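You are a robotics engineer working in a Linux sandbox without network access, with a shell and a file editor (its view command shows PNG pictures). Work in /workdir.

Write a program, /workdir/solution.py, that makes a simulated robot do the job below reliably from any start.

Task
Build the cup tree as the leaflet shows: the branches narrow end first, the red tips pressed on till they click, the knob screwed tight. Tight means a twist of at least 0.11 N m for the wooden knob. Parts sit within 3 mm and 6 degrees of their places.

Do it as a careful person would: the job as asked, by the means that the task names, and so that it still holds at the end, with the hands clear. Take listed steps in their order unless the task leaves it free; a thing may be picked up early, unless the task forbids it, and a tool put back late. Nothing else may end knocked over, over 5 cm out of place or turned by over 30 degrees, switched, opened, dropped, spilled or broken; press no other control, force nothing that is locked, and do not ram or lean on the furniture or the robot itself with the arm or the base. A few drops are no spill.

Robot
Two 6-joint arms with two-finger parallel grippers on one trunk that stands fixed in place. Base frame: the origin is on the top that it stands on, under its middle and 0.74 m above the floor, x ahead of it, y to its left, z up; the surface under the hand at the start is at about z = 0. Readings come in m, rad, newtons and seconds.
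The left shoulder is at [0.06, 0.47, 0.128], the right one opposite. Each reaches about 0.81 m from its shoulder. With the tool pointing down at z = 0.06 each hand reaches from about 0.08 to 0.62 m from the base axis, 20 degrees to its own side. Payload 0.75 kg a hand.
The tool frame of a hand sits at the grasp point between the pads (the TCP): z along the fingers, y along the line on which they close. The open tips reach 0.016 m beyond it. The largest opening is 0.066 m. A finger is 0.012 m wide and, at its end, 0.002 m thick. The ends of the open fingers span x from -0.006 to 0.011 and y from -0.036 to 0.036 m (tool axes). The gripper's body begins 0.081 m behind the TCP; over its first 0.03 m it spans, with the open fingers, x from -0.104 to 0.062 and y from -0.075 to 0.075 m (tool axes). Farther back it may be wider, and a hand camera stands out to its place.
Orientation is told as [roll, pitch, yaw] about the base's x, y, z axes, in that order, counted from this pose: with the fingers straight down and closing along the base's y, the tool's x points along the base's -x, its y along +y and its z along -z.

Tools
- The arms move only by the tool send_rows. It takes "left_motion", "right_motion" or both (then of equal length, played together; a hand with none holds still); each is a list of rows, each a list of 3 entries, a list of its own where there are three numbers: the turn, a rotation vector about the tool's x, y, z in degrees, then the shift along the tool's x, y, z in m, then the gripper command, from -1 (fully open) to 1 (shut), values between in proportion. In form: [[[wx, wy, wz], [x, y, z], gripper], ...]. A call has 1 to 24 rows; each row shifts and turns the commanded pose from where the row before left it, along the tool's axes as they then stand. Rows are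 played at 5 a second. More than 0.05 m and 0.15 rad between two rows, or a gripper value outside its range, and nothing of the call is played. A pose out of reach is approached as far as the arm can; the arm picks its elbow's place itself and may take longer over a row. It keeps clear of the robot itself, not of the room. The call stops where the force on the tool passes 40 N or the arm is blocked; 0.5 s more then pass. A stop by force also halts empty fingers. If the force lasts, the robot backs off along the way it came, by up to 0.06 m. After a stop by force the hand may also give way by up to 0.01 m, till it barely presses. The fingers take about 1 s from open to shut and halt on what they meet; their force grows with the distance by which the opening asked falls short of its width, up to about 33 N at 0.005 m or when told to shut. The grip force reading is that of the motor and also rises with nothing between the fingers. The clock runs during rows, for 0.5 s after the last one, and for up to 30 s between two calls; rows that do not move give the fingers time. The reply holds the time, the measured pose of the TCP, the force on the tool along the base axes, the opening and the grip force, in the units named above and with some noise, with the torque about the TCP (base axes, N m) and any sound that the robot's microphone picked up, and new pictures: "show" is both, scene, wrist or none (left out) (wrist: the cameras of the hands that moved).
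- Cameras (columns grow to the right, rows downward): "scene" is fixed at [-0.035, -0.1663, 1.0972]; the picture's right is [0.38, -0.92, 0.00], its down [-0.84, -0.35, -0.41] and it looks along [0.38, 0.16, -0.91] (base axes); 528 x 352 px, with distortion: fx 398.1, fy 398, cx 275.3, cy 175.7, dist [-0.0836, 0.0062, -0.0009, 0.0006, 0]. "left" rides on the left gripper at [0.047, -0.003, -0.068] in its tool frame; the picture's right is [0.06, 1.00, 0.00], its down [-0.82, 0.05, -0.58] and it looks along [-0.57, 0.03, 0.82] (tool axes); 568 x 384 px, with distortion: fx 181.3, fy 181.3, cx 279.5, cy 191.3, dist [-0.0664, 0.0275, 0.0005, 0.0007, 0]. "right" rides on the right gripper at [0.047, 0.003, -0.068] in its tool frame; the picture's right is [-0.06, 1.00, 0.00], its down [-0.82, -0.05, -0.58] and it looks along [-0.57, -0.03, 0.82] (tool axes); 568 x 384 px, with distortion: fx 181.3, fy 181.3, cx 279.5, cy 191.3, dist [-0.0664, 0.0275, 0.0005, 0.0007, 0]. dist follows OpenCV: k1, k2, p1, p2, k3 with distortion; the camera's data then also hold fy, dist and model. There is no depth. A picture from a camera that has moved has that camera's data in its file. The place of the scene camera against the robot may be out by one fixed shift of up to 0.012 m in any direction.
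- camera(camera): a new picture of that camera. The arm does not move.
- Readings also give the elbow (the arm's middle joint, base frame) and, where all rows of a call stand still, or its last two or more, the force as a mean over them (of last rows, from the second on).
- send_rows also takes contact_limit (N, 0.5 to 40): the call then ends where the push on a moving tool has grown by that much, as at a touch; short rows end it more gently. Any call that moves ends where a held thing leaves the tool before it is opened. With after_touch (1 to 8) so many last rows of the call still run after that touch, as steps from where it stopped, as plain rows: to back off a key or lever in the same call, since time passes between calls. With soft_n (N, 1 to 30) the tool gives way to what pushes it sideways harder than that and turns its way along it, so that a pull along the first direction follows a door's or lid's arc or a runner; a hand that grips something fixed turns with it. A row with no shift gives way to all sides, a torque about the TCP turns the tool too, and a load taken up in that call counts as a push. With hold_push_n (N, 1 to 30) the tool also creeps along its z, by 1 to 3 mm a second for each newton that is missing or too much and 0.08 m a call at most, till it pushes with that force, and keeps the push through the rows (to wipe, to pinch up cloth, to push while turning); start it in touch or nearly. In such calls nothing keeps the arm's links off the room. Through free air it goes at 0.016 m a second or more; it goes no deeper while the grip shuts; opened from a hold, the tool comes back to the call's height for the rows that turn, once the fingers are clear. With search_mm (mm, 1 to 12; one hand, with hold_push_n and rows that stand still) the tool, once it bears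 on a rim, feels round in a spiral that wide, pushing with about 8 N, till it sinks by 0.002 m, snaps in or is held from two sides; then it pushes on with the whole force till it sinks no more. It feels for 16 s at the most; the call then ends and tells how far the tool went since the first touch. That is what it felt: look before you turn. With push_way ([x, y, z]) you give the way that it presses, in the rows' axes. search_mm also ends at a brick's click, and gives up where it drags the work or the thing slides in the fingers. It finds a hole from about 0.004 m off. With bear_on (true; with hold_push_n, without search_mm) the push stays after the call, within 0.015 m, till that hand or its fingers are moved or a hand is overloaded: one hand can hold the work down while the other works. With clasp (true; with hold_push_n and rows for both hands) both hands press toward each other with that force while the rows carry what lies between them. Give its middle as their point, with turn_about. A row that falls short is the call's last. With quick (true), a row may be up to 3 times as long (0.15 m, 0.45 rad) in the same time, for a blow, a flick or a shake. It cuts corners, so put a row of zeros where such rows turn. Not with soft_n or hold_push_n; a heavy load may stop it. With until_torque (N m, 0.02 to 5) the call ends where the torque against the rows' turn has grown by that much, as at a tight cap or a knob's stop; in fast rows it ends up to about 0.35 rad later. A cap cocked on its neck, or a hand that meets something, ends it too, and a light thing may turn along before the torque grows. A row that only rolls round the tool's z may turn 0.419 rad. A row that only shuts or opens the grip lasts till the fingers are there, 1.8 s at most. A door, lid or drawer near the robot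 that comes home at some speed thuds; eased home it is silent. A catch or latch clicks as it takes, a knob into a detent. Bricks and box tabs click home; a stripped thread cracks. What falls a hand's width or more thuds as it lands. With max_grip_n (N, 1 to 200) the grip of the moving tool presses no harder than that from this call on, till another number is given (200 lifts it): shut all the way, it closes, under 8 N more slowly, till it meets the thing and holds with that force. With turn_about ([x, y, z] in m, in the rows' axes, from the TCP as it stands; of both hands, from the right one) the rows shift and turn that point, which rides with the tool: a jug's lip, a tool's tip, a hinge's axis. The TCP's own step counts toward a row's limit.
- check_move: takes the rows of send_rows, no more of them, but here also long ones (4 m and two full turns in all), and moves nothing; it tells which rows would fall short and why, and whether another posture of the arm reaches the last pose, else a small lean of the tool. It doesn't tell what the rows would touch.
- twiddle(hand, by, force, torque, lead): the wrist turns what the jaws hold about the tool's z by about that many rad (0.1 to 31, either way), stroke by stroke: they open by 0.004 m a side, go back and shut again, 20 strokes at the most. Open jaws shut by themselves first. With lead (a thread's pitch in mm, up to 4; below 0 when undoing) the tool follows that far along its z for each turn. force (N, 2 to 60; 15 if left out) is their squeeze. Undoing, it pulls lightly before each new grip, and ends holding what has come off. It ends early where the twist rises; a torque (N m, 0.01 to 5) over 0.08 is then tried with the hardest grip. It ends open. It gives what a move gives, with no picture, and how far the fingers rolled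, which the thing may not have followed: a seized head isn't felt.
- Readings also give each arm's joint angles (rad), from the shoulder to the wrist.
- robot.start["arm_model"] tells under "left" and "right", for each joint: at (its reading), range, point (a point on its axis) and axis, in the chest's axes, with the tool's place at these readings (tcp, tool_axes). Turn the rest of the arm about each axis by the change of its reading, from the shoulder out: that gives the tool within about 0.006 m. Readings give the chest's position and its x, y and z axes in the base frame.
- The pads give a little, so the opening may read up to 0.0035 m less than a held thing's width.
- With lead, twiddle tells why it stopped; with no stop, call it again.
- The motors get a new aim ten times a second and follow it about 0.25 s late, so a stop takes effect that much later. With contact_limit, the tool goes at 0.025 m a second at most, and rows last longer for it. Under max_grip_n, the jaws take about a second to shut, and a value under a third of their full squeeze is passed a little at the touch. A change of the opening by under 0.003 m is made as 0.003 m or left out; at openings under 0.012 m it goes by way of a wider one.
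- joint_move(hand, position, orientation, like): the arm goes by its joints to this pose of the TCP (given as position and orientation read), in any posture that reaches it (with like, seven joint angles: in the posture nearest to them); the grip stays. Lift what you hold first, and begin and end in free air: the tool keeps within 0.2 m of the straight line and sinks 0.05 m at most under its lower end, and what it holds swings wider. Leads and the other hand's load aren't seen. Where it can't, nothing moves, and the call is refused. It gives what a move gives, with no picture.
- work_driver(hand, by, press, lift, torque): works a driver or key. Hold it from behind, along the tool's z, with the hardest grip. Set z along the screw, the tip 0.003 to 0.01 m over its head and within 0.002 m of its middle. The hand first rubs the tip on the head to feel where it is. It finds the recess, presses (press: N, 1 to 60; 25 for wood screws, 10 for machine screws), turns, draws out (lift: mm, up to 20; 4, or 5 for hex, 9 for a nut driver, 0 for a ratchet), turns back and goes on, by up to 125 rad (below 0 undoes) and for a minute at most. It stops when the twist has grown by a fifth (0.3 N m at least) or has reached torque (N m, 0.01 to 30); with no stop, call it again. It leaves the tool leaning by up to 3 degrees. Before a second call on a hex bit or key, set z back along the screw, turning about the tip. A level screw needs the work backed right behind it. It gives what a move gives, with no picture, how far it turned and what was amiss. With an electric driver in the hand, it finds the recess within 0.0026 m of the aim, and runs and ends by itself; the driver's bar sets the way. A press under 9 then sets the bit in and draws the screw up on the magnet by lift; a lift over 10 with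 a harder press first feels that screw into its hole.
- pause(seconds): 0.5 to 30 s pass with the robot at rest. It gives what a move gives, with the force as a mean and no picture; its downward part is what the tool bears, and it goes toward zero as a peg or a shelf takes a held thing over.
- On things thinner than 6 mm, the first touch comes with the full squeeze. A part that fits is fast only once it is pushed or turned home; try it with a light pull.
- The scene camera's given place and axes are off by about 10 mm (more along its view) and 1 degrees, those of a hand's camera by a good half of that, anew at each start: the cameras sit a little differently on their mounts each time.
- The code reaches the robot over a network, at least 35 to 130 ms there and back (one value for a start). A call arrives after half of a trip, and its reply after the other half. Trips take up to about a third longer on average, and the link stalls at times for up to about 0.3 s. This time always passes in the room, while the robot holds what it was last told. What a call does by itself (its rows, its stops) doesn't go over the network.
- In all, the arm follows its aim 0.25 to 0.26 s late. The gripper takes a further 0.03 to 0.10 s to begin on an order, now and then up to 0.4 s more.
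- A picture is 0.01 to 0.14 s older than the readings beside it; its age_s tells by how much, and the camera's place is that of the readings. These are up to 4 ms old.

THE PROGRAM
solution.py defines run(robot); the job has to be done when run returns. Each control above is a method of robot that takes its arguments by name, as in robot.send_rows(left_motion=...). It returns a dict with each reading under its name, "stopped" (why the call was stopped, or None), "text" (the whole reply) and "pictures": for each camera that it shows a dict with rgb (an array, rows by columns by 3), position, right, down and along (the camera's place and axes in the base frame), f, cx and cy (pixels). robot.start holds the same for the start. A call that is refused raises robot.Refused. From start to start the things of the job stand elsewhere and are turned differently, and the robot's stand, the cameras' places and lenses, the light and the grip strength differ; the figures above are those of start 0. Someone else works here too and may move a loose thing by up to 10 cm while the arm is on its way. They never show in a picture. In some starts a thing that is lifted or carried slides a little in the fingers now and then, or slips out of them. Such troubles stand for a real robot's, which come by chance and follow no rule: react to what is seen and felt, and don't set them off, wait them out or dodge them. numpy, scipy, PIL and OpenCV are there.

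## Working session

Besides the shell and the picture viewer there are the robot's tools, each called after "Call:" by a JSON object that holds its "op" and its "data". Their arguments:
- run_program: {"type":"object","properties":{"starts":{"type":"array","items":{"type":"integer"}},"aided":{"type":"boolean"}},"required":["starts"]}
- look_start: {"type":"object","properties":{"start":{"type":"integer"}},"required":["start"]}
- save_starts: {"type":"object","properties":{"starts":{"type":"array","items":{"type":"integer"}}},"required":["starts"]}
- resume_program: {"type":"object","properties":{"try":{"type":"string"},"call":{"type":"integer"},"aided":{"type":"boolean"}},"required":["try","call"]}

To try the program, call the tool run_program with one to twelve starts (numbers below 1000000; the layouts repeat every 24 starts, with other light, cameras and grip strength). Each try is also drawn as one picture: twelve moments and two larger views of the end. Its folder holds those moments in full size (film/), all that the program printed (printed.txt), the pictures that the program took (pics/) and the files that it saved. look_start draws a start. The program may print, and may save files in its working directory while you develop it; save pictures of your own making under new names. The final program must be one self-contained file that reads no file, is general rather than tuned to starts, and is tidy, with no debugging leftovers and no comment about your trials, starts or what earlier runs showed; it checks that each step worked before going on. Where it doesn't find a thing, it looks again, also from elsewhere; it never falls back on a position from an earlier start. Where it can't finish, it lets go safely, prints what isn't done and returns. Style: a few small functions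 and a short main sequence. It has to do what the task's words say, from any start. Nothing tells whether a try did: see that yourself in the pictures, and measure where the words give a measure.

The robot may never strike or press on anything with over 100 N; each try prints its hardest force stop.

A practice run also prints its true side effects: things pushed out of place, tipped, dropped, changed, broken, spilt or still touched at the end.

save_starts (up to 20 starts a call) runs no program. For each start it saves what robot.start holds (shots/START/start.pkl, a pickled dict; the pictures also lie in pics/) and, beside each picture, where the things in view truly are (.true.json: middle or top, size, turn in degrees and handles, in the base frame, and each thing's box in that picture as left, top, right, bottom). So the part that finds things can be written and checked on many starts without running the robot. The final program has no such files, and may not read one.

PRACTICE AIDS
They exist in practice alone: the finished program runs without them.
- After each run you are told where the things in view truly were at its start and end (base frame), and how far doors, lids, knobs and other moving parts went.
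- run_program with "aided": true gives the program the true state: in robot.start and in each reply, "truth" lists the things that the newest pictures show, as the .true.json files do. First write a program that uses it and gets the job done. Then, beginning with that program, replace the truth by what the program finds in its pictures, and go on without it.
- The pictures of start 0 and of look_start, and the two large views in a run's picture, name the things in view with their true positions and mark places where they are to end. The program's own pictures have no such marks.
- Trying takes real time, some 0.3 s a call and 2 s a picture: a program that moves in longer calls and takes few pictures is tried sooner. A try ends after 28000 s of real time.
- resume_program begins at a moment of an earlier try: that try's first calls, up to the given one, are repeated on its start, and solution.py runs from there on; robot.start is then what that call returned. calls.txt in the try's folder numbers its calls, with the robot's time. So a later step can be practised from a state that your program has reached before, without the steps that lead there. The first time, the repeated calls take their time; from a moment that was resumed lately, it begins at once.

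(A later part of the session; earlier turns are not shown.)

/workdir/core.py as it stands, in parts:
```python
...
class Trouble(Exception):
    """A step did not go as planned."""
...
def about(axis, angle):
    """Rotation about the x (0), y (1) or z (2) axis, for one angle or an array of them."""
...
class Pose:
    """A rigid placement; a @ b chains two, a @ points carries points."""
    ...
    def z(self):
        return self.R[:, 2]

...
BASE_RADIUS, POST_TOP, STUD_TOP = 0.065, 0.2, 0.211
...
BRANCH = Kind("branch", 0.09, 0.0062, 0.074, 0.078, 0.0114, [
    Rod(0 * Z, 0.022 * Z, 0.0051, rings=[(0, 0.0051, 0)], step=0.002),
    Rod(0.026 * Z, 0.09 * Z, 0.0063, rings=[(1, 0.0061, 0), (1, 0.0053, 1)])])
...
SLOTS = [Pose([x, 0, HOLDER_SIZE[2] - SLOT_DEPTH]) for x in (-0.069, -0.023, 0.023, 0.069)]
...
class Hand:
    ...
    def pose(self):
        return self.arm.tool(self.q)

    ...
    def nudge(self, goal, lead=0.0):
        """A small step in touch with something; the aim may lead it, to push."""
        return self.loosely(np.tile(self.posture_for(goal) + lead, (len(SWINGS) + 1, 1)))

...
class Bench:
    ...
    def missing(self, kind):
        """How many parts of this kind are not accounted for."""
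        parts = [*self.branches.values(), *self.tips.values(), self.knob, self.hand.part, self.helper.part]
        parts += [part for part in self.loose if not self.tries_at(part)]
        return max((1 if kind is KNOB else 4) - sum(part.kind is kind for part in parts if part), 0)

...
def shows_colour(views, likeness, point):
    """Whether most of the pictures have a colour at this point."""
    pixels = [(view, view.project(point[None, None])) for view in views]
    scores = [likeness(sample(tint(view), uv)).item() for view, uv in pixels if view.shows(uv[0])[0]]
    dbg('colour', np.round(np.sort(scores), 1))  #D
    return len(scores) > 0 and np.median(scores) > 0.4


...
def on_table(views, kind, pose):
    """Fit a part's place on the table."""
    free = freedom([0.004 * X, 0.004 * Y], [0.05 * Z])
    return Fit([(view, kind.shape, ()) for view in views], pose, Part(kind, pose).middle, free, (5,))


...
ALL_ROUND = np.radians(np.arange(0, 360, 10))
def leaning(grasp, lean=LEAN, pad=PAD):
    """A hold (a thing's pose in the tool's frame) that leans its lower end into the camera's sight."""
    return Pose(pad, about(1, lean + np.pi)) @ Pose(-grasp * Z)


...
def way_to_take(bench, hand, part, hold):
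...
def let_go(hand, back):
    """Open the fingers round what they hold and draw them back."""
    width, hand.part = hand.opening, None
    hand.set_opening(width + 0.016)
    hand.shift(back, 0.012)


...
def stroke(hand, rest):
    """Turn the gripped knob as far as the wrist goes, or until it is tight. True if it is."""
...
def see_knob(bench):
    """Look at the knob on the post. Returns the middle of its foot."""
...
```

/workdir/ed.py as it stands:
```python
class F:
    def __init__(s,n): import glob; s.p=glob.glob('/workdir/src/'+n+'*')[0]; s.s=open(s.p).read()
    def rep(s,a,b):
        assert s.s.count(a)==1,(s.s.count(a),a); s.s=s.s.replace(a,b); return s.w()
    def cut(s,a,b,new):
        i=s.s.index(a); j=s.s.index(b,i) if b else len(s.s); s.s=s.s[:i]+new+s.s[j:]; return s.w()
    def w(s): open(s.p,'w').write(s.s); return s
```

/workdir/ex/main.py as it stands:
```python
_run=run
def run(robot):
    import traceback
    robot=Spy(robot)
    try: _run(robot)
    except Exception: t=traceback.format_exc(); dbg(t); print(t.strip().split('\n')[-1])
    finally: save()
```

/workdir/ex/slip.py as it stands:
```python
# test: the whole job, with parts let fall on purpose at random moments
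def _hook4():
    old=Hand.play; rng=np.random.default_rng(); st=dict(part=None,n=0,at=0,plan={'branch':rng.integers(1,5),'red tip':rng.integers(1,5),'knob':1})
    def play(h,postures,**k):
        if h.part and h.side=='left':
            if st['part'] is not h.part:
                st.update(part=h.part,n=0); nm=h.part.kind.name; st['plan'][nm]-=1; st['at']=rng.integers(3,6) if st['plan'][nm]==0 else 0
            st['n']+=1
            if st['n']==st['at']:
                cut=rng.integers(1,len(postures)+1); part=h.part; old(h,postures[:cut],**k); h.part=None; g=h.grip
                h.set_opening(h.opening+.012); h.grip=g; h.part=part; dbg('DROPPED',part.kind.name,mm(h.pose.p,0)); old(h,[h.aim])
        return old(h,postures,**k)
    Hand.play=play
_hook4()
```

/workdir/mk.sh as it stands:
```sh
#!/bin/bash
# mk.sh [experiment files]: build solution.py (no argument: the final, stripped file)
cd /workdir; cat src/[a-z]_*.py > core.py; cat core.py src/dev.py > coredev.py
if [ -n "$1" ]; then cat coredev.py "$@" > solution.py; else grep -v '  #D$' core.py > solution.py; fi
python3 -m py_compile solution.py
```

Call:
{"op": "run_program", "data": {"starts": [3,9,15,20]}}

```text
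start 3: the program ran to its end; ended at 3575 s after 1892 calls; force stops 2, the hardest at 52 N; side effects: none; picture: runs/049_start3/film.png
truly, at the start (base frame, m): cup tree stand middle [0.257, 0.101, 0.106], turned 111.0 degrees; steel branch middle [0.224, 0.333, 0.051], turned -99.0 degrees; steel branch middle [0.27, 0.326, 0.051], turned -99.0 degrees; steel branch middle [0.315, 0.319, 0.051], turned -99.0 degrees; steel branch middle [0.361, 0.311, 0.051], turned -99.0 degrees; red tip cap middle [0.21, -0.062, 0.01], turned 137.0 degrees; red tip cap middle [0.332, 0.235, 0.01], turned 142.0 degrees; red tip cap middle [0.387, -0.054, 0.01], turned 108.0 degrees; red tip cap middle [0.387, 0.002, 0.01], turned 37.0 degrees; wooden knob middle [0.338, -0.152, 0.018], turned 10.0 degrees; white rack base middle [0.275, -0.55, 0.02], turned -90.0 degrees; long bright tube middle [0.272, -0.28, 0.022], turned -90.0 degrees; black side rail middle [0.33, -0.29, 0.017], turned 0.0 degrees; long bright tube middle [0.241, -0.28, 0.022], turned -90.0 degrees; teal locking strip middle [0.382, -0.315, 0.007], turned 0.0 degrees; wooden branch holder middle [0.293, 0.322, 0.012], turned -9.0 degrees
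truly, at the end (base frame, m): cup tree stand middle [0.283, 0.225, 0.106], turned 130.0 degrees; steel branch middle [0.315, 0.187, 0.116], turned -152.0 degrees; steel branch middle [0.321, 0.256, 0.171], turned -18.0 degrees; steel branch middle [0.251, 0.263, 0.116], turned 40.0 degrees; steel branch middle [0.245, 0.192, 0.171], turned -81.0 degrees; red tip cap middle [0.335, 0.163, 0.145], turned 64.0 degrees; red tip cap middle [0.221, 0.172, 0.2], turned 176.0 degrees; red tip cap middle [0.346, 0.276, 0.2], turned -132.0 degrees; red tip cap middle [0.231, 0.287, 0.145], turned -30.0 degrees; wooden knob middle [0.283, 0.225, 0.218], turned -58.0 degrees; white rack base middle [0.275, -0.55, 0.02], turned -90.0 degrees; wooden branch holder middle [0.285, 0.326, 0.012], turned -9.0 degrees; long bright tube middle [0.272, -0.28, 0.022], turned -90.0 degrees; black side rail middle [0.33, -0.29, 0.017], turned 0.0 degrees; long bright tube middle [0.241, -0.28, 0.022], turned -90.0 degrees; teal locking strip middle [0.382, -0.315, 0.007], turned 0.0 degrees
Trouble: the branch slipped out of the fingers
Trouble: the branch does not go on
Trouble: the red tip slipped out of the fingers
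Trouble: the red tip is not where it was
Trouble: the red tip is not where it was
Trouble: the red tip is not where it was
Trouble: the red tip is not where it was
Trouble: the red tip is not where it was
Trouble: the red tip is not where it was
Trouble: no clear way for the arm
Trouble: no clear way for the arm
Trouble: no clear way for the arm
Trouble: no red tip comes to stand within reach
A tip took a firm shove without a click; it seems to be home already.
Trouble: the knob slipped out of the fingers
The cup tree is built.

start 9: the program ran to its end; ended at 1774 s after 989 calls; force stops 0; side effects: none; picture: runs/049_start9/film.png
truly, at the start (base frame, m): cup tree stand middle [0.274, 0.156, 0.106], turned 0.0 degrees; steel branch middle [0.251, 0.281, 0.051], turned -79.0 degrees; steel branch middle [0.296, 0.289, 0.051], turned -79.0 degrees; steel branch middle [0.341, 0.298, 0.051], turned -79.0 degrees; steel branch middle [0.386, 0.306, 0.051], turned -79.0 degrees; red tip cap middle [0.392, -0.1, 0.01], turned 16.0 degrees; red tip cap middle [0.458, 0.087, 0.01], turned -26.0 degrees; red tip cap middle [0.13, -0.094, 0.01], turned 69.0 degrees; red tip cap middle [0.406, 0.082, 0.01], turned 105.0 degrees; wooden knob middle [0.357, 0.019, 0.018], turned 114.0 degrees; white rack base middle [0.325, -0.55, 0.02], turned -90.0 degrees; wooden branch holder middle [0.318, 0.293, 0.012], turned 11.0 degrees; long bright tube middle [0.291, -0.28, 0.022], turned -90.0 degrees; long bright tube middle [0.322, -0.28, 0.022], turned -90.0 degrees; long bright tube middle [0.26, -0.28, 0.022], turned -90.0 degrees; long bright tube middle [0.229, -0.28, 0.022], turned -90.0 degrees
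truly, at the end (base frame, m): cup tree stand middle [0.35, 0.167, 0.106], turned -42.0 degrees; steel branch middle [0.384, 0.204, 0.171], turned 14.0 degrees; steel branch middle [0.317, 0.13, 0.171], turned 105.0 degrees; steel branch middle [0.387, 0.134, 0.116], turned -98.0 degrees; steel branch middle [0.313, 0.201, 0.116], turned 81.0 degrees; red tip cap middle [0.29, 0.222, 0.145], turned -124.0 degrees; red tip cap middle [0.296, 0.107, 0.2], turned -84.0 degrees; red tip cap middle [0.41, 0.113, 0.145], turned 127.0 degrees; red tip cap middle [0.405, 0.227, 0.2], turned -148.0 degrees; wooden knob middle [0.35, 0.167, 0.218], turned -89.0 degrees; white rack base middle [0.325, -0.55, 0.02], turned -90.0 degrees; wooden branch holder middle [0.312, 0.296, 0.012], turned 11.0 degrees; long bright tube middle [0.291, -0.28, 0.022], turned -90.0 degrees; long bright tube middle [0.322, -0.28, 0.022], turned -90.0 degrees; long bright tube middle [0.26, -0.28, 0.022], turned -90.0 degrees; long bright tube middle [0.229, -0.28, 0.022], turned -90.0 degrees
Trouble: the branch slipped out of the fingers
Trouble: the red tip slipped out of the fingers
The cup tree is built.

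start 15: the program ran to its end; ended at 2740 s after 1450 calls; force stops 0; side effects: none; picture: runs/049_start15/film.png
truly, at the start (base frame, m): cup tree stand middle [0.237, 0.073, 0.106], turned 56.0 degrees; steel branch middle [0.231, 0.325, 0.051], turned -108.0 degrees; steel branch middle [0.274, 0.311, 0.051], turned -108.0 degrees; steel branch middle [0.318, 0.297, 0.051], turned -108.0 degrees; steel branch middle [0.362, 0.284, 0.051], turned -108.0 degrees; red tip cap middle [0.075, -0.008, 0.01], turned 111.0 degrees; red tip cap middle [0.341, -0.083, 0.01], turned 98.0 degrees; red tip cap middle [0.154, -0.127, 0.01], turned -45.0 degrees; red tip cap middle [0.361, -0.001, 0.01], turned 91.0 degrees; wooden knob middle [0.39, -0.124, 0.018], turned 171.0 degrees; wooden branch holder middle [0.296, 0.304, 0.012], turned -18.0 degrees; white rack base middle [0.325, -0.55, 0.02], turned -90.0 degrees; long bright tube middle [0.291, -0.28, 0.022], turned -90.0 degrees; long bright tube middle [0.322, -0.28, 0.022], turned -90.0 degrees; long bright tube middle [0.26, -0.28, 0.022], turned -90.0 degrees; long bright tube middle [0.229, -0.28, 0.022], turned -90.0 degrees
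truly, at the end (base frame, m): cup tree stand middle [0.245, 0.084, 0.106], turned 46.0 degrees; steel branch middle [0.281, 0.049, 0.171], turned -79.0 degrees; steel branch middle [0.28, 0.119, 0.116], turned -30.0 degrees; steel branch middle [0.21, 0.048, 0.116], turned 150.0 degrees; steel branch middle [0.21, 0.118, 0.171], turned 51.0 degrees; red tip cap middle [0.301, 0.142, 0.145], turned -18.0 degrees; red tip cap middle [0.406, 0.291, 0.009], turned -12.0 degrees; red tip cap middle [0.188, 0.026, 0.145], turned -83.0 degrees; red tip cap middle [0.303, 0.027, 0.2], turned 142.0 degrees; wooden knob middle [0.39, -0.124, 0.018], turned 171.0 degrees; white rack base middle [0.325, -0.55, 0.02], turned -90.0 degrees; wooden branch holder middle [0.29, 0.306, 0.012], turned -17.0 degrees; long bright tube middle [0.291, -0.28, 0.022], turned -90.0 degrees; long bright tube middle [0.322, -0.28, 0.022], turned -90.0 degrees; long bright tube middle [0.26, -0.28, 0.022], turned -90.0 degrees; long bright tube middle [0.229, -0.28, 0.022], turned -90.0 degrees
Trouble: the branch slipped out of the fingers
Trouble: the right hand was stopped
Trouble: the red tip slipped out of the fingers
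Trouble: neither hand can get at the red tip
Trouble: neither hand can get at the red tip
Trouble: neither hand can get at the red tip
Trouble: the right hand was stopped
Trouble: neither hand can get at the red tip
Trouble: neither hand can get at the red tip
Trouble: neither hand can get at the red tip
Trouble: neither hand can get at the red tip
Trouble: neither hand can get at the red tip
Trouble: neither hand can get at the red tip
Trouble: neither hand can get at the red tip
Trouble: neither hand can get at the red tip
Trouble: neither hand can get at the red tip
Not done: 1 of the red tips not pressed on, the knob not tight

start 20: the program ran to its end; ended at 2411 s after 1293 calls; force stops 1, the hardest at 40 N; side effects: none; picture: runs/049_start20/film.png
truly, at the start (base frame, m): cup tree stand middle [0.298, 0.125, 0.106], turned 11.0 degrees; steel branch middle [0.199, 0.284, 0.051], turned -104.0 degrees; steel branch middle [0.244, 0.273, 0.051], turned -104.0 degrees; steel branch middle [0.289, 0.262, 0.051], turned -104.0 degrees; steel branch middle [0.333, 0.251, 0.051], turned -104.0 degrees; red tip cap middle [0.164, 0.108, 0.01], turned 179.0 degrees; red tip cap middle [0.244, -0.041, 0.01], turned -176.0 degrees; red tip cap middle [0.314, -0.117, 0.01], turned -169.0 degrees; red tip cap middle [0.317, -0.003, 0.01], turned 80.0 degrees; wooden knob middle [0.549, -0.115, 0.018], turned -30.0 degrees; wooden branch holder middle [0.266, 0.267, 0.012], turned -14.0 degrees; long bright tube middle [0.291, -0.28, 0.022], turned -90.0 degrees; long bright tube middle [0.26, -0.28, 0.022], turned -90.0 degrees; long bright tube middle [0.322, -0.28, 0.022], turned -90.0 degrees; long bright tube middle [0.229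, -0.28, 0.022], turned -90.0 degrees; long bright tube middle [0.198, -0.28, 0.022], turned -90.0 degrees
truly, at the end (base frame, m): cup tree stand middle [0.296, 0.131, 0.106], turned -21.0 degrees; steel branch middle [0.314, 0.177, 0.171], turned 11.0 degrees; steel branch middle [0.342, 0.113, 0.116], turned -94.0 degrees; steel branch middle [0.249, 0.149, 0.116], turned 87.0 degrees; steel branch middle [0.278, 0.084, 0.171], turned 163.0 degrees; red tip cap middle [0.326, 0.206, 0.2], turned -25.0 degrees; red tip cap middle [0.371, 0.102, 0.145], turned 121.0 degrees; red tip cap middle [0.267, 0.055, 0.2], turned 168.0 degrees; red tip cap middle [0.22, 0.16, 0.145], turned -120.0 degrees; wooden knob middle [0.296, 0.131, 0.218], turned -166.0 degrees; white rack base middle [0.325, -0.55, 0.02], turned -90.0 degrees; long bright tube middle [0.291, -0.28, 0.022], turned -90.0 degrees; long bright tube middle [0.322, -0.28, 0.022], turned -90.0 degrees; long bright tube middle [0.26, -0.28, 0.022], turned -90.0 degrees; long bright tube middle [0.229, -0.28, 0.022], turned -90.0 degrees; black side rail middle [0.38, -0.29, 0.017], turned 0.0 degrees
Trouble: the branch slipped out of the fingers
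Trouble: the branch does not go on
Trouble: the red tip slipped out of the fingers
Trouble: no clear way for the arm
The cup tree is built.
```

```bash
cd /workdir && sed -n '/DROPPED red/,$p' runs/049_start3/dbg.txt | grep -e DROP -e Trouble -e '\] rests' -e '\] bring' -e '\] put' -e '\] expect' -e NOTE -e CLICK -e '\] found' -e '\] see red' | grep -v 'torque grew' | sed -e 's/  */ /g' -e 's/\[ /[/g' -e "s/\] \[\[.*//" | cut -c1-120 | head -64 | awk '{printf "%s | ", $0} END {print ""}'
```

```text
[578] DROPPED red tip [305. 211. 226.] | [580] Trouble: the red tip slipped out of the fingers | [606] found [('red', 0.32, 0.251), ('red', 0.39, 0.003), ('red', 0.278, 0.158), ('kno', 0.341, -0.151) | [614] rests [321.4 246.7 9.5] 102.4 0.0 | [619] see red tip 0.83 66 [-1.7 4.2 -1.4] | [621] see red tip 0.83 66 [-1.2 0.1 -2.2] | [661] NOTE send_rows ['heard: snap'] | [662] CLICK 1 20 | [678] expect [260.2 105.4 0. ] 155.8 | [688] rests [390.5 3. 9.5] 159.5 0.0 | [688] bring right 35.0 | [711] see red tip 0.75 66 [-0.6 3. -1. ] | [713] see red tip 0.75 66 [-0.2 1. -0.8] | [723] put [120. -40. 0.] [0. 0. 1.] [-0.28 0.49 -0.82] | [754] rests [120.5 -42.3 9.5] 101.1 0.0 | [758] see red tip 0.83 66 [0.4 -0.6 -1.5] | [760] see red tip 0.83 66 [-0.2 -0.9 -1.8] | [809] NOTE send_rows ['heard: snap'] | [810] CLICK 0 35 | [821] Trouble: the red tip is not where it was | [845] found [('red', 0.235, 0.059), ('kno', 0.341, -0.151) | [853] rests [224.5 54.6 9.1] -157.1 90.0 | [869] expect [340.4 205.9 0. ] 150.4 | [870] bring left 54.0 | [873] see red tip 0.18 66 [12.7 10.9 0. ] | [873] Trouble: the red tip is not where it was | [902] found [('red', 0.314, 0.155), ('kno', 0.341, -0.15) | [911] rests [319.5 158.1 9.5] 108.4 180.0 | [927] expect [139. 219.6 0. ] 151.0 | [928] bring right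 144.0 | [934] see red tip 0.13 82 [-0.8 9.3 -0. ] | [934] Trouble: the red tip is not where it was | [961] found [('bra', 0.215, 0.333), ('bra', 0.259, 0.328), ('red', 0.025, 0.269), ('kno', 0.341, -0.151) | [969] Trouble: the red tip is not where it was | [999] found [('bra', 0.215, 0.335), ('red', 0.028, 0.267), ('kno', 0.341, -0.151) | [1007] found [('bra', 0.216, 0.334), ('red', 0.119, 0.167), ('kno', 0.34, -0.151) | [1016] rests [112.1 174. 9.1] 55.2 90.0 | [1034] expect [303.8 193.8 0. ] 150.3 | [1035] bring left -90.0 | [1039] see red tip 0.04 66 [6.4 -1.8 0. ] | [1039] Trouble: the red tip is not where it was | [1069] found [('red', 0.279, 0.14), ('kno', 0.341, -0.151) | [1077] rests [285.6 146.4 9.5] -166.5 180.0 | [1093] expect [108.8 220.2 0. ] 150.5 | [1094] bring left 151.0 | [1099] see red tip 0.05 80 [5.1 9.1 0. ] | [1099] Trouble: the red tip is not where it was | [1125] found [('bra', 0.222, 0.341), ('red', 0.083, 0.17), ('kno', 0.34, -0.151) | [1131] Trouble: no clear way for the arm | [1156] found [('bra', 0.355, 0.315), ('red', -0.01, 0.234), ('red', 0.005, 0.226), ('kno', 0.34, -0.151) | [1156] Trouble: no clear way for the arm | [1178] found [('bra', 0.218, 0.337), ('bra', 0.263, 0.329), ('red', 0.087, 0.168), ('kno', 0.34, -0.151) | [1187] rests [80.8 177.3 9.5] -34.3 180.0 | [1204] expect [274.3 192.1 0. ] 150.4 | [1205] bring right -127.0 | [1207] Trouble: no clear way for the arm | [1229] found [('red', 0.249, 0.141), ('kno', 0.342, -0.151) | [1238] rests [251.4 150. 9.5] -92.3 180.0 | [1258] expect [290.6 223.5 0. ] 150.4 | [1259] bring left 144.0 | [1263] see red tip 0.77 84 [15.7 23. 2.1] | [1265] see red tip 0.75 80 [-0.2 -1. 2.4] | [1274] put [145.2 88.2 9.1] [0.5 -0.87 0. ] [0.49 -0.65 -0.58] | [1299] rests [147.1 81.6 9.1] -60.2 90.0 | 
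```

```bash
cd /workdir && grep -B3 -e "was stopped" runs/049_start15/dbg.txt | cut -c1-220; grep -e "\] rests" runs/049_start15/dbg.txt | tail -14 | awk '{printf "%s | ", $0} END {print ""}' | sed -e 's/  */ /g'; grep -B2 "no clear way" runs/049_start20/dbg.txt | cut -c1-150;  grep -B2 "no clear way" runs/049_start3/dbg.txt | cut -c1-150
```

```text
[541] helper -1.3 [  52.8 -472.3  128. ]
[546] see red tip 0.47 67 [-13.4 -11.2   0.2]
[547]    NOTE send_rows ["right hand out of reach, approached as far as the arm can: row 2 (row 2: the arm would meet the robot's body; short by 0.011 m and 0.0 rad)"]
[547] Trouble: the right hand was stopped
--
[871] bring right -35.0
[875] see red tip 0.83 25 [ 0.  -1.1 -0.7]
[876]    NOTE send_rows ["right hand out of reach, approached as far as the arm can: row 3 (row 3: the arm would meet the robot's body; short by 0.012 m and 0.0 rad)"]
[876] Trouble: the right hand was stopped
[863] rests [412.9 284.2 9.1] -105.0 90.0 | [871] rests [75.8 -9.8 9.5] -41.0 0.0 | [923] rests [409.2 287. 9.1] -104.1 90.0 | [971] rests [409.5 287.1 9.1] -104.8 90.0 | [980] rests [75.2 -9.5 9.5] -62.9 0.0 | [1023] rests [ 60.5 167.3 9.5] -31.9 180.0 | [1067] rests [ 57.4 165.3 9.5] 141.4 0.0 | [1166] rests [414.2 283.3 9.1] -100.5 90.0 | [1212] rests [409.2 287.3 9.1] -106.9 90.0 | [1257] rests [409.9 287.8 9.1] -105.4 90.0 | [1303] rests [413.4 285.1 9.1] -103.4 90.0 | [1346] rests [412.4 284.8 9.1] -100.3 90.0 | [1392] rests [409.5 287.4 9.1] -105.0 90.0 | [1440] rests [413. 284.2 9.1] -102.1 90.0 | 
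[943]   feed 8.0 4.5 [-1.1 -0.  -4.5] [-0.8  0.2 -1.5]
[946] bring left -127.0
[947] Trouble: no clear way for the arm
[1125] found [('bra', 0.222, 0.341), ('red', 0.083, 0.17), ('kno', 0.34, -0.151)] [[0.44, 0.2], [0.49, -0.56]]
[1125] handy {3: 2.31}
[1131] Trouble: no clear way for the arm
--
[1156] found [('bra', 0.355, 0.315), ('red', -0.01, 0.234), ('red', 0.005, 0.226), ('kno', 0.34, -0.151)] [[0.44, 0.2], [0.49, -0.56]]
[1156] handy {3: 2.31}
[1156] Trouble: no clear way for the arm
--
[1205] locate 0.55 [272.5 192.5   0. ] 152.0
[1205] bring right -127.0
[1207] Trouble: no clear way for the arm
```

```bash
cd /workdir && grep -B62 -A3 "NO CLICK 3 55" runs/049_start3/dbg.txt | grep -v -e "\] stand" -e colour -e "\] hold" | sed -e 's/  */ /g' -e 's/\[ /[/g' | cut -c1-100 | awk '{printf "%s | ", $0} END {print ""}'; grep -h "CLICK" runs/04[0168]*/dbg.txt | awk '{print $2,$NF}' | sort | uniq -c | awk '{printf "%s; ", $0}'
```

```text
      1 CLICK 10;       6 CLICK 15;      10 CLICK 20;      31 CLICK 25;      30 CLICK 30;      30 CLICK 35;       9 CLICK 40; 
```

```bash
cd /workdir && n=$(grep -n "NO CLICK" runs/049_start3/dbg.txt | tail -1 | cut -d: -f1); sed -n "$((n-64)),$((n+3))p" runs/049_start3/dbg.txt | grep -v -e "\] stand" -e colour | sed -e 's/  */ /g' -e 's/\[ /[/g' | cut -c1-100 | awk '{printf "%s | ", $0} END {print ""}'
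```

```text
[1561] spot [0.2 -0.2 0. ] | [1565] crept [-0.5 -0.3 1.6] | [1566] feed 2.0 2.8 [0.5 -0.4 -2.8] [-1.5 -2.2 1.7] | [1567] feed 4.0 4.4 [0.1 0.6 -4.4] [-0.5 -4.8 -2.8] | [1568] feed 6.0 4.8 [-1.1 -0.3 -4.9] [0.1 -1.5 -0.5] | [1569] feed 8.0 5.5 [-0.3 0.9 -5.5] [-0.5 -0.5 -1.7] | [1570] feed 10.0 5.2 [0.5 -0.6 -5.2] [-1.6 -5.1 -9.2] | [1570] peck [-0.5 0.6 -2.7] | [1571] spot [0.8 -0.8 0. ] | [1575] crept [0.2 -0. 3.1] | [1576] feed 2.0 0.8 [0.1 0.8 -0.8] [-0.9 -1.9 -1.1] | [1577] feed 4.0 2.1 [-1.2 0.3 -2.1] [-0.2 -0.2 0.8] | [1578] feed 6.0 4.5 [0.2 0. -4.5] [-0.4 1.4 1. ] | [1579] feed 8.0 4.9 [0.8 -0.1 -4.9] [-1.1 -6. -4.2] | [1580] feed 10.0 7.2 [-0.1 0.2 -7.2] [-1.4 4.3 3. ] | [1581] feed 12.0 9.7 [0.1 -0.4 -9.7] [-0.3 -4.2 -3. ] | [1582] feed 12.7 12.7 [-0.2 -0.9 -12.7] [-0.4 -0.7 -0.3] | [1582] peck [0.2 0.9 -10.2] | [1583] hold 0.84 0.84 0.82 4 [9.6 0.1 22.4] [0.2 -0. -0.3] 21.4 | [1588] tip 3 0.79 63 [1.4 0.3 1.3] | [1593] tip 3 0.81 55 [1.8 0.3 2.3] | [1597] feed 2.0 2.1 [-0.4 -7.1 -3.9] | [1598] feed 4.0 2.4 [-0.6 5.3 2.7] | [1599] feed 6.0 2.4 [-0.6 0.4 -1. ] | [1600] press 10 [-3.1 -0.5 -2.7] [5.6 0.7 11.6] [] | [1601] press 15 [-3.6 -0.7 -2.6] [7.2 4.5 20. ] [] | [1602] press 20 [-3.8 -0.9 -2.7] [9.2 1.8 20.6] [] | [1603] NOTE send_rows ['heard: snap'] | [1603] press 25 [-4.2 -1.7 -3.7] [11.3 3.7 27.7] ['snap'] | [1604] CLICK 3 30 | [1605] tip 3 0.78 66 [1.9 -0.7 0. ] | [1605] handy {1: 2.25} | [1609] tip 1 0.81 58 [2.7 -0.2 2.3] | [1611] tip 1 0.82 54 [2. -1.5 0.7] | [1619] feed 2.0 2.3 [-1.9 0.9 -0.7] | [1620] feed 4.0 1.8 [-0.4 0. -1.6] | [1621] feed 6.0 1.7 [0.8 0.7 -6.5] | [1622] press 10 [-0.5 1.6 -2. ] [7.3 -1.2 13.3] [] | [1623] press 15 [-0.9 1.5 -1.6] [9.8 2.4 14.5] [] | [1624] press 20 [-0.9 1.2 -2.1] [10.4 -3.9 25.7] [] | [1625] press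 25 [-2. 2.5 -2. ] [12.2 -4. 28.7] [] | [1626] press 30 [-2.5 2.8 -2.1] [14. -2.6 28.6] [] | [1627] NOTE send_rows ['stopped in row 1 (left hand): the force on the tool passed its limit at 40 N | [1628] NO CLICK 1 35 | [1629] tip 1 0.81 58 [1.7 -0.6 -0.3] | [1632] tip 1 0.8 54 [1.9 -0.8 0. ] | [1639] feed 2.0 1.1 [-0.4 -2.2 3.7] | [1640] feed 4.0 1.5 [-0.9 1.9 -3.6] | [1641] feed 6.0 1.4 [-2.7 3.3 -7. ] | [1642] NOTE send_rows ['stopped in row 2 (left hand): the force on the tool passed its limit at 52 N | [1643] NO CLICK 1 55 | [1644] tip 1 0.82 59 [1.3 -0.3 -0.5] | 
```

```bash
cd /workdir && for d in runs/04[68]_*; do grep "\] knob 0" $d/dbg.txt | sed -e 's/^\[[0-9]*\] knob//' -e 's/  */ /g' | awk '{printf "%s |", $0} END {printf " strokes "}'; grep -c "\] stroke" $d/dbg.txt; done; grep -h twists runs/048*/dbg.txt | sed -e 's/  */ /g' | cut -c1-150
```

```text
 0.66 84 [ -0.1 -0.4 207. ] | 0.67 88 [ -0.2 -0.3 203.7] | 0.67 88 [ -0.4 -0.1 200.8] | strokes 15
 0.7 86 [ 0.2 0.4 208.2] | 0.68 90 [ -0.3 0.6 205.4] | 0.69 88 [ -0.2 0.3 202.2] | strokes 15
 0.77 77 [ -0.2 0.5 207.5] | 0.69 88 [ -0.4 0.2 203.6] | 0.7 88 [ -0.2 0.4 200.9] | strokes 15
 0.71 86 [ -0.3 0.5 208.1] | 0.7 90 [ -0.3 -0.1 205.2] | 0.72 90 [ -0.3 0.1 201.7] | strokes 15
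 0.72 88 [ 0.3 -0.4 207.4] | 0.73 90 [ 0.3 -0.3 203.7] | 0.71 90 [ 0.7 0.1 200. ] | strokes 15
 0.77 79 [ 0.1 -0.4 206.2] | 0.71 88 [ -0.1 -0.5 202.4] | 0.7 80 [ 0.1 -0.7 199.7] | strokes 15
 0.66 79 [ -0.4 -0.4 206.8] | 0.69 82 [ -0.6 -0.4 202.9] | 0.68 80 [ -0.6 -0.4 199.7] | strokes 15
 0.7 84 [ 0.4 -0.3 206.1] | 0.7 88 [ -0.2 0.2 203.2] | 0.68 88 [ -0.4 0.2 199.5] | strokes 15
 0.73 82 [ -0. -0.4 206.9] | 0.72 86 [ -0.1 -0.2 203.7] | 0.74 86 [ -0. -0.3 201. ] | strokes 15
 0.69 86 [ 0.2 -0.8 207.7] | 0.7 90 [ -0.1 -0.5 204. ] | 0.65 90 [ -0.2 -0.6 201. ] | strokes 15
 0.76 80 [ -0.1 0.3 206.3] | 0.68 82 [ 0.4 1.1 203.8] | 0.71 82 [ 0. 0.4 199.9] | strokes 15
 0.7 82 [ 0.2 -0.3 206.1] | 0.7 88 [ 0.2 -0.5 203.5] | 0.7 88 [ 0.1 -0.6 200.2] | strokes 15
 0.72 84 [ 0.5 -0.3 206.9] | 0.69 88 [ 0.3 -0.3 204. ] | 0.7 88 [ 0.2 -0.5 201. ] | strokes 15
 0.73 79 [ 0.4 -0.2 206.5] | 0.72 86 [ 0.3 -0.1 203.6] | 0.67 86 [ 0.4 -0.1 200.5] | strokes 15
[690] twists [0. 0.11 0.11 0.14 0.15 0.2 0.15 0.19 0.16 0.2 0.14 0.15 0.24 0.24 0.3 0.3 ] -0.17
[571] twists [0. 0.18 0.35 0.38] 1.25
[789] twists [ 0. -0.02 0.1 0.16 0.2 0.15 0.12 0.21 0.17 0.14 0.16 0.17 0.21 0.17 0.37 0.44] 0.97
[686] twists [0. 0. 0.13 0.15 0.16 0.14 0.17 0.21 0.15 0.18 0.2 0.17 0.44 0.28 0.39 0.33] 1.32
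[646] twists [ 0. -0.02 0.2 0.25 0.38 0.41] 1.4
[690] twists [0. 0.04 0.14 0.29 0.5 ] 1.29
```

```bash
cd /workdir && python3 - <<'E'
from ed import F
g=F('g_')
g.rep('''    bench.tips = {k: tip for k, tip in enumerate(tips) if shows_colour(views, redness, bench.stand @ tip.middle)}
''','''    bench.tips = {k: tip for k, tip in enumerate(tips)
                  if shows_colour(views, redness, bench.stand @ tip.middle) or k in bench.clicked and fits[k].match > 0.42}
''')
g.rep('''        fits = [on_table(views, BRANCH, rough @ slot) for slot in SLOTS]
''','''        fits = sorted((on_table(views, BRANCH, rough @ slot) for slot in SLOTS), key=lambda fit: -fit.match)
''')
g.rep("for fit in fits if fit.match > 0.4]\n    again","for fit in fits[:bench.missing(BRANCH)] if fit.match > 0.4]\n    again")
h=F('h_')
h.rep('''    return [leaning(grasp, lean, pad) for grasp, lean in places]
''','''    by_the_ends = [Pose(pad, about(0, np.pi / 2)) @ Pose(-kind.length / 2 * Z)] * (kind is not BRANCH and abs(tilt - 90) < 5)
    return [leaning(grasp, lean, pad) for grasp, lean in places] + by_the_ends
''')
h.rep("spins = ALL_ROUND if abs(part.pose.z[2]) > 0.7 else [0, np.pi]","spins = ALL_ROUND if abs(part.pose.z[2]) > 0.7 or abs(hold.z[1]) > 0.7 else [0, np.pi]")
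j=F('j_')
j.rep('''        bench.tight = stroke(hand, rest)
        hand.nudge(hand.pose)
        if bench.tight:
            return let_go(hand, 0.03 * Z)
''','''        tight = stroke(hand, rest)
        hand.nudge(hand.pose)
        if tight:
            let_go(hand, 0.03 * Z)
            if see_knob(bench)[2] > POST_TOP + 0.004:
                raise Trouble("the knob is tight before it is down")
            bench.tight = True
            return
''')
E
./mk.sh ex/main.py; OMP_NUM_THREADS=1 python3 f1.py 2>&1 | tail -2; cat ex/drop.py
```

```text
    raise self._value
TypeError: can't multiply sequence by non-int of type 'numpy.bool'
# test: take a part, drop it on purpose, then recover it
import traceback
def tr(name):
    return [(t['name'][:7],t['centre'],t['tilt'],t['yaw']) for t in SPY[0].truth if name in t['name']]
def drop(bench,kind,point,tilt,height):
    h=bench.hand; fetch(bench,kind); part=h.part
    sp=Space(h.arm,bench.obstacles()+[LOW_THINGS],h.opening+.02)
    ways=[best_way(sp,resting(kind,np.array(point),y,tilt)+height*Z,part.pose,[0*Z],ALL_ROUND) for y in ALL_ROUND[::3]]
    way=max([w for w in ways if w],key=lambda w:w.merit)
    bench.travel(h,way.postures[0]); h.part=None; h.set_opening(h.opening+.02); dbg('DROPPED',kind.name)
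def recover(robot,bench,kind,name):
    for r in range(4):
        if not attempt(robot,survey,bench): continue
        if r==0: bench.loose=[p for p in bench.loose]; 
        def go():
            for _ in range(10):
                bad=[p for p in bench.loose if p.kind is kind and (p.doubtful or not p.standing) and not any(norm(p.middle-q)<.008 for q in STILL)]
                if not bad: return
                p=bad[0]
                if p.doubtful: inspect(bench,p); dbg('TRUE',[t for t in tr(name) if norm((t[1]-p.middle)[:2])<.03])
                else: bring(bench,p)
        if attempt(robot,go): return
        bench.setbacks+=1; attempt(robot,back_off,bench); attempt(robot,put_away,bench)
STILL=[]
PLAN=[(TIP,'cap',.7,.08),(BRANCH,'steel',.7,.07),(KNOB,'wooden knob',.8,.08)]
def run(robot):
    robot=Spy(robot)
    try:
        bench=Bench(robot); survey(bench)
        for kind,name,tilt,height in PLAN:
            pts=Chart((0.27,0.2),.2,.02).points.reshape(-1,3)
            room=np.min([t.distance(pts+.01*Z) for t in bench.obstacles()],0); pts=pts[np.argsort(-room+abs(np.linalg.norm(pts-[.06,.47,0],axis=1)-.38))]
            drop(bench,kind,pts[0],tilt,height); STILL[:]=[p.middle for p in bench.loose]
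            recover(robot,bench,kind,name)
    except Exception: t=traceback.format_exc(); dbg(t); print(t.strip().split('\n')[-1])
    finally: save()
```

```bash
cd /workdir && python3 - <<'E'
from ed import F
h=F('h_')
h.cut("    places = [(kind.waist, lean) for lean in leans]","def way_to_take(",'''    holds = [leaning(kind.waist, lean, pad) for lean in leans]
    if kind is BRANCH:
        holds += [leaning(grasp, lean, pad) for grasp in (0.05, 0.03) for lean in leans[4:]]
    elif abs(tilt - 90) < 5:
        holds.append(Pose(pad, about(0, np.pi / 2)) @ Pose(-kind.length / 2 * Z))
    return holds


''')
j=F('j_')
j.rep('''        raise Trouble("the knob is not on the post")
''','''        raise Trouble("the knob is not on the post")
    bench.knob.pose = Pose(max(fit.pose.p[2], POST_TOP) * Z)
''')
E
./mk.sh ex/slip.py ex/main.py; OMP_NUM_THREADS=1 python3 f1.py 2>&1 | tail -2
```

```text
branch [0.86 0.86 0.89 0.92 0.92 0.96]
tip [0.92 0.92 0.92 0.98 0.98 0.98]
```

Call:
{"op": "run_program", "data": {"starts": [15,7,10,22]}}

```text
start 15: the program ran to its end; ended at 2787 s after 1532 calls; force stops 0; side effects: none; picture: runs/050_start15/film.png
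truly, at the start (base frame, m): cup tree stand middle [0.237, 0.073, 0.106], turned 56.0 degrees; steel branch middle [0.231, 0.325, 0.051], turned -108.0 degrees; steel branch middle [0.274, 0.311, 0.051], turned -108.0 degrees; steel branch middle [0.318, 0.297, 0.051], turned -108.0 degrees; steel branch middle [0.362, 0.284, 0.051], turned -108.0 degrees; red tip cap middle [0.075, -0.008, 0.01], turned 111.0 degrees; red tip cap middle [0.341, -0.083, 0.01], turned 98.0 degrees; red tip cap middle [0.154, -0.127, 0.01], turned -45.0 degrees; red tip cap middle [0.361, -0.001, 0.01], turned 91.0 degrees; wooden knob middle [0.39, -0.124, 0.018], turned 171.0 degrees; wooden branch holder middle [0.296, 0.304, 0.012], turned -18.0 degrees; white rack base middle [0.325, -0.55, 0.02], turned -90.0 degrees; long bright tube middle [0.291, -0.28, 0.022], turned -90.0 degrees; long bright tube middle [0.322, -0.28, 0.022], turned -90.0 degrees; long bright tube middle [0.26, -0.28, 0.022], turned -90.0 degrees; long bright tube middle [0.229, -0.28, 0.022], turned -90.0 degrees
truly, at the end (base frame, m): cup tree stand middle [0.242, 0.086, 0.106], turned 47.0 degrees; steel branch middle [0.278, 0.052, 0.171], turned -64.0 degrees; steel branch middle [0.276, 0.122, 0.116], turned -30.0 degrees; steel branch middle [0.208, 0.049, 0.116], turned 145.0 degrees; steel branch middle [0.205, 0.12, 0.171], turned 47.0 degrees; red tip cap middle [0.182, 0.141, 0.2], turned -114.0 degrees; red tip cap middle [0.297, 0.145, 0.145], turned -29.0 degrees; red tip cap middle [0.301, 0.031, 0.2], turned 107.0 degrees; red tip cap middle [0.187, 0.026, 0.145], turned 150.0 degrees; wooden knob middle [0.414, 0.345, 0.016], turned 25.0 degrees; white rack base middle [0.325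, -0.55, 0.02], turned -90.0 degrees; wooden branch holder middle [0.292, 0.308, 0.012], turned -18.0 degrees; long bright tube middle [0.291, -0.28, 0.022], turned -90.0 degrees; long bright tube middle [0.322, -0.28, 0.022], turned -90.0 degrees; long bright tube middle [0.26, -0.28, 0.022], turned -90.0 degrees; long bright tube middle [0.229, -0.28, 0.022], turned -90.0 degrees
Trouble: the branch slipped out of the fingers
Trouble: the red tip slipped out of the fingers
Trouble: the right hand was stopped
Trouble: the right hand was stopped
Trouble: the right hand was stopped
Trouble: the knob slipped out of the fingers
Trouble: neither hand can get at the knob
Trouble: neither hand can get at the knob
Trouble: neither hand can get at the knob
Trouble: neither hand can get at the knob
Trouble: neither hand can get at the knob
Trouble: neither hand can get at the knob
Trouble: neither hand can get at the knob
Trouble: neither hand can get at the knob
Trouble: neither hand can get at the knob
Trouble: neither hand can get at the knob
Not done: the knob not tight

start 7: the program ran to its end; ended at 2313 s after 1254 calls; force stops 1, the hardest at 54 N; side effects: none; picture: runs/050_start7/film.png
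truly, at the start (base frame, m): cup tree stand middle [0.373, 0.173, 0.106], turned -99.0 degrees; steel branch middle [0.305, 0.302, 0.051], turned -93.0 degrees; steel branch middle [0.35, 0.3, 0.051], turned -93.0 degrees; steel branch middle [0.396, 0.298, 0.051], turned -93.0 degrees; steel branch middle [0.442, 0.296, 0.051], turned -93.0 degrees; red tip cap middle [0.155, 0.06, 0.01], turned 128.0 degrees; red tip cap middle [0.231, 0.202, 0.01], turned 171.0 degrees; red tip cap middle [0.469, -0.039, 0.01], turned -171.0 degrees; red tip cap middle [0.371, 0.039, 0.01], turned 98.0 degrees; wooden knob middle [0.494, 0.047, 0.018], turned 138.0 degrees; white rack base middle [0.375, -0.55, 0.02], turned -90.0 degrees; long bright tube middle [0.31, -0.28, 0.022], turned -90.0 degrees; long bright tube middle [0.279, -0.28, 0.022], turned -90.0 degrees; long bright tube middle [0.341, -0.28, 0.022], turned -90.0 degrees; long bright tube middle [0.248, -0.28, 0.022], turned -90.0 degrees; long bright tube middle [0.372, -0.28, 0.022], turned -90.0 degrees
truly, at the end (base frame, m): cup tree stand middle [0.361, 0.178, 0.106], turned 170.0 degrees; steel branch middle [0.353, 0.129, 0.171], turned -176.0 degrees; steel branch middle [0.312, 0.187, 0.116], turned 145.0 degrees; steel branch middle [0.37, 0.228, 0.171], turned 4.0 degrees; steel branch middle [0.411, 0.17, 0.116], turned -83.0 degrees; red tip cap middle [0.347, 0.099, 0.2], turned 102.0 degrees; red tip cap middle [0.376, 0.258, 0.2], turned -142.0 degrees; red tip cap middle [0.282, 0.192, 0.145], turned 74.0 degrees; red tip cap middle [0.441, 0.165, 0.145], turned 45.0 degrees; wooden knob middle [0.361, 0.178, 0.218], turned -82.0 degrees; white rack base middle [0.375, -0.55, 0.02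], turned -90.0 degrees; long bright tube middle [0.31, -0.28, 0.022], turned -90.0 degrees; long bright tube middle [0.279, -0.28, 0.022], turned -90.0 degrees; wooden branch holder middle [0.367, 0.311, 0.012], turned -1.0 degrees; long bright tube middle [0.341, -0.28, 0.022], turned -90.0 degrees; long bright tube middle [0.248, -0.28, 0.022], turned -90.0 degrees
Trouble: the branch slipped out of the fingers
Trouble: the branch does not go on
Trouble: the red tip slipped out of the fingers
The cup tree is built.

start 10: the program ran to its end; ended at 1618 s after 879 calls; force stops 0; side effects: none; picture: runs/050_start10/film.png
truly, at the start (base frame, m): cup tree stand middle [0.336, 0.134, 0.106], turned -33.0 degrees; steel branch middle [0.156, 0.301, 0.051], turned -97.0 degrees; steel branch middle [0.202, 0.296, 0.051], turned -97.0 degrees; steel branch middle [0.248, 0.29, 0.051], turned -97.0 degrees; steel branch middle [0.293, 0.284, 0.051], turned -97.0 degrees; red tip cap middle [0.248, -0.047, 0.01], turned -33.0 degrees; red tip cap middle [0.213, -0.125, 0.01], turned -52.0 degrees; red tip cap middle [0.193, 0.02, 0.01], turned -29.0 degrees; red tip cap middle [0.288, -0.066, 0.01], turned -72.0 degrees; wooden knob middle [0.342, -0.074, 0.018], turned 142.0 degrees; wooden branch holder middle [0.225, 0.293, 0.012], turned -7.0 degrees; leaflet middle [0.582, 0.278, 0.133], turned -91.0 degrees; long bright tube middle [0.291, -0.28, 0.022], turned -90.0 degrees; long bright tube middle [0.26, -0.28, 0.022], turned -90.0 degrees; long bright tube middle [0.322, -0.28, 0.022], turned -90.0 degrees; long bright tube middle [0.229, -0.28, 0.022], turned -90.0 degrees
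truly, at the end (base frame, m): cup tree stand middle [0.333, 0.131, 0.106], turned 54.0 degrees; steel branch middle [0.373, 0.101, 0.171], turned -96.0 degrees; steel branch middle [0.293, 0.16, 0.171], turned 83.0 degrees; steel branch middle [0.09, 0.33, 0.018], turned 83.0 degrees; steel branch middle [0.304, 0.09, 0.116], turned 169.0 degrees; red tip cap middle [0.248, -0.047, 0.01], turned -33.0 degrees; red tip cap middle [0.213, -0.125, 0.01], turned -52.0 degrees; red tip cap middle [0.193, 0.02, 0.01], turned -29.0 degrees; red tip cap middle [0.288, -0.066, 0.01], turned -72.0 degrees; wooden knob middle [0.342, -0.074, 0.018], turned 142.0 degrees; white rack base middle [0.325, -0.55, 0.02], turned -90.0 degrees; long bright tube middle [0.291, -0.28, 0.022], turned -90.0 degrees; long bright tube middle [0.322, -0.28, 0.022], turned -90.0 degrees; long bright tube middle [0.26, -0.28, 0.022], turned -90.0 degrees; wooden branch holder middle [0.22, 0.297, 0.012], turned -8.0 degrees; long bright tube middle [0.229, -0.28, 0.022], turned -90.0 degrees
Trouble: the branch slipped out of the fingers
Trouble: the branch is not where it was
Trouble: the left arm was stopped on its way
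Trouble: the left arm was stopped on its way
Trouble: the left arm was stopped on its way
Trouble: the left arm was stopped on its way
Trouble: the left arm was stopped on its way
Trouble: the left arm was stopped on its way
Trouble: the left arm was stopped on its way
Trouble: the left arm was stopped on its way
Trouble: the left arm was stopped on its way
Trouble: the left arm was stopped on its way
Trouble: the left arm was stopped on its way
Trouble: the left arm was stopped on its way
Trouble: the left arm was stopped on its way
Trouble: the left arm was stopped on its way
Not done: 1 of the branches not in, 4 of the red tips not pressed on, the knob not tight

start 22: the program ran to its end; ended at 2422 s after 1268 calls; force stops 0; side effects: none; picture: runs/050_start22/film.png
truly, at the start (base frame, m): cup tree stand middle [0.331, 0.221, 0.106], turned -4.0 degrees; steel branch middle [0.201, 0.381, 0.051], turned -76.0 degrees; steel branch middle [0.245, 0.392, 0.051], turned -76.0 degrees; steel branch middle [0.29, 0.404, 0.051], turned -76.0 degrees; steel branch middle [0.335, 0.415, 0.051], turned -76.0 degrees; red tip cap middle [0.176, 0.013, 0.01], turned -33.0 degrees; red tip cap middle [0.216, 0.182, 0.01], turned -27.0 degrees; red tip cap middle [0.463, 0.257, 0.01], turned 35.0 degrees; red tip cap middle [0.408, 0.041, 0.01], turned 159.0 degrees; wooden knob middle [0.333, 0.084, 0.018], turned -150.0 degrees; wooden branch holder middle [0.268, 0.398, 0.012], turned 14.0 degrees; white rack base middle [0.325, -0.45, 0.02], turned -90.0 degrees; leaflet middle [0.594, 0.186, 0.133], turned -92.0 degrees; black side rail middle [0.38, -0.71, 0.017], turned 0.0 degrees; leaflet middle [0.629, -0.45, 0.133], turned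 -90.0 degrees; wooden tube cradle middle [0.26, -0.72, 0.011], turned -90.0 degrees
truly, at the end (base frame, m): cup tree stand middle [0.272, 0.222, 0.106], turned 139.0 degrees; steel branch middle [0.235, 0.255, 0.116], turned -101.0 degrees; steel branch middle [0.305, 0.259, 0.171], turned -26.0 degrees; steel branch middle [0.24, 0.184, 0.171], turned 156.0 degrees; steel branch middle [0.31, 0.189, 0.116], turned -97.0 degrees; red tip cap middle [0.326, 0.283, 0.2], turned 104.0 degrees; red tip cap middle [0.334, 0.168, 0.145], turned -105.0 degrees; red tip cap middle [0.22, 0.16, 0.2], turned -91.0 degrees; red tip cap middle [0.212, 0.275, 0.145], turned 19.0 degrees; wooden knob middle [0.272, 0.222, 0.218], turned 172.0 degrees; white rack base middle [0.325, -0.45, 0.02], turned -90.0 degrees; wooden branch holder middle [0.257, 0.399, 0.012], turned 14.0 degrees; black side rail middle [0.38, -0.71, 0.017], turned 0.0 degrees; leaflet middle [0.629, -0.45, 0.133], turned -90.0 degrees; wooden tube cradle middle [0.26, -0.72, 0.011], turned -90.0 degrees; long bright tube middle [0.291, -0.18, 0.022], turned -90.0 degrees
Trouble: the branch slipped out of the fingers
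Trouble: the red tip slipped out of the fingers
Trouble: the red tip does not go on
Trouble: the left arm was stopped on its way
Trouble: the knob slipped out of the fingers
The cup tree is built.
```

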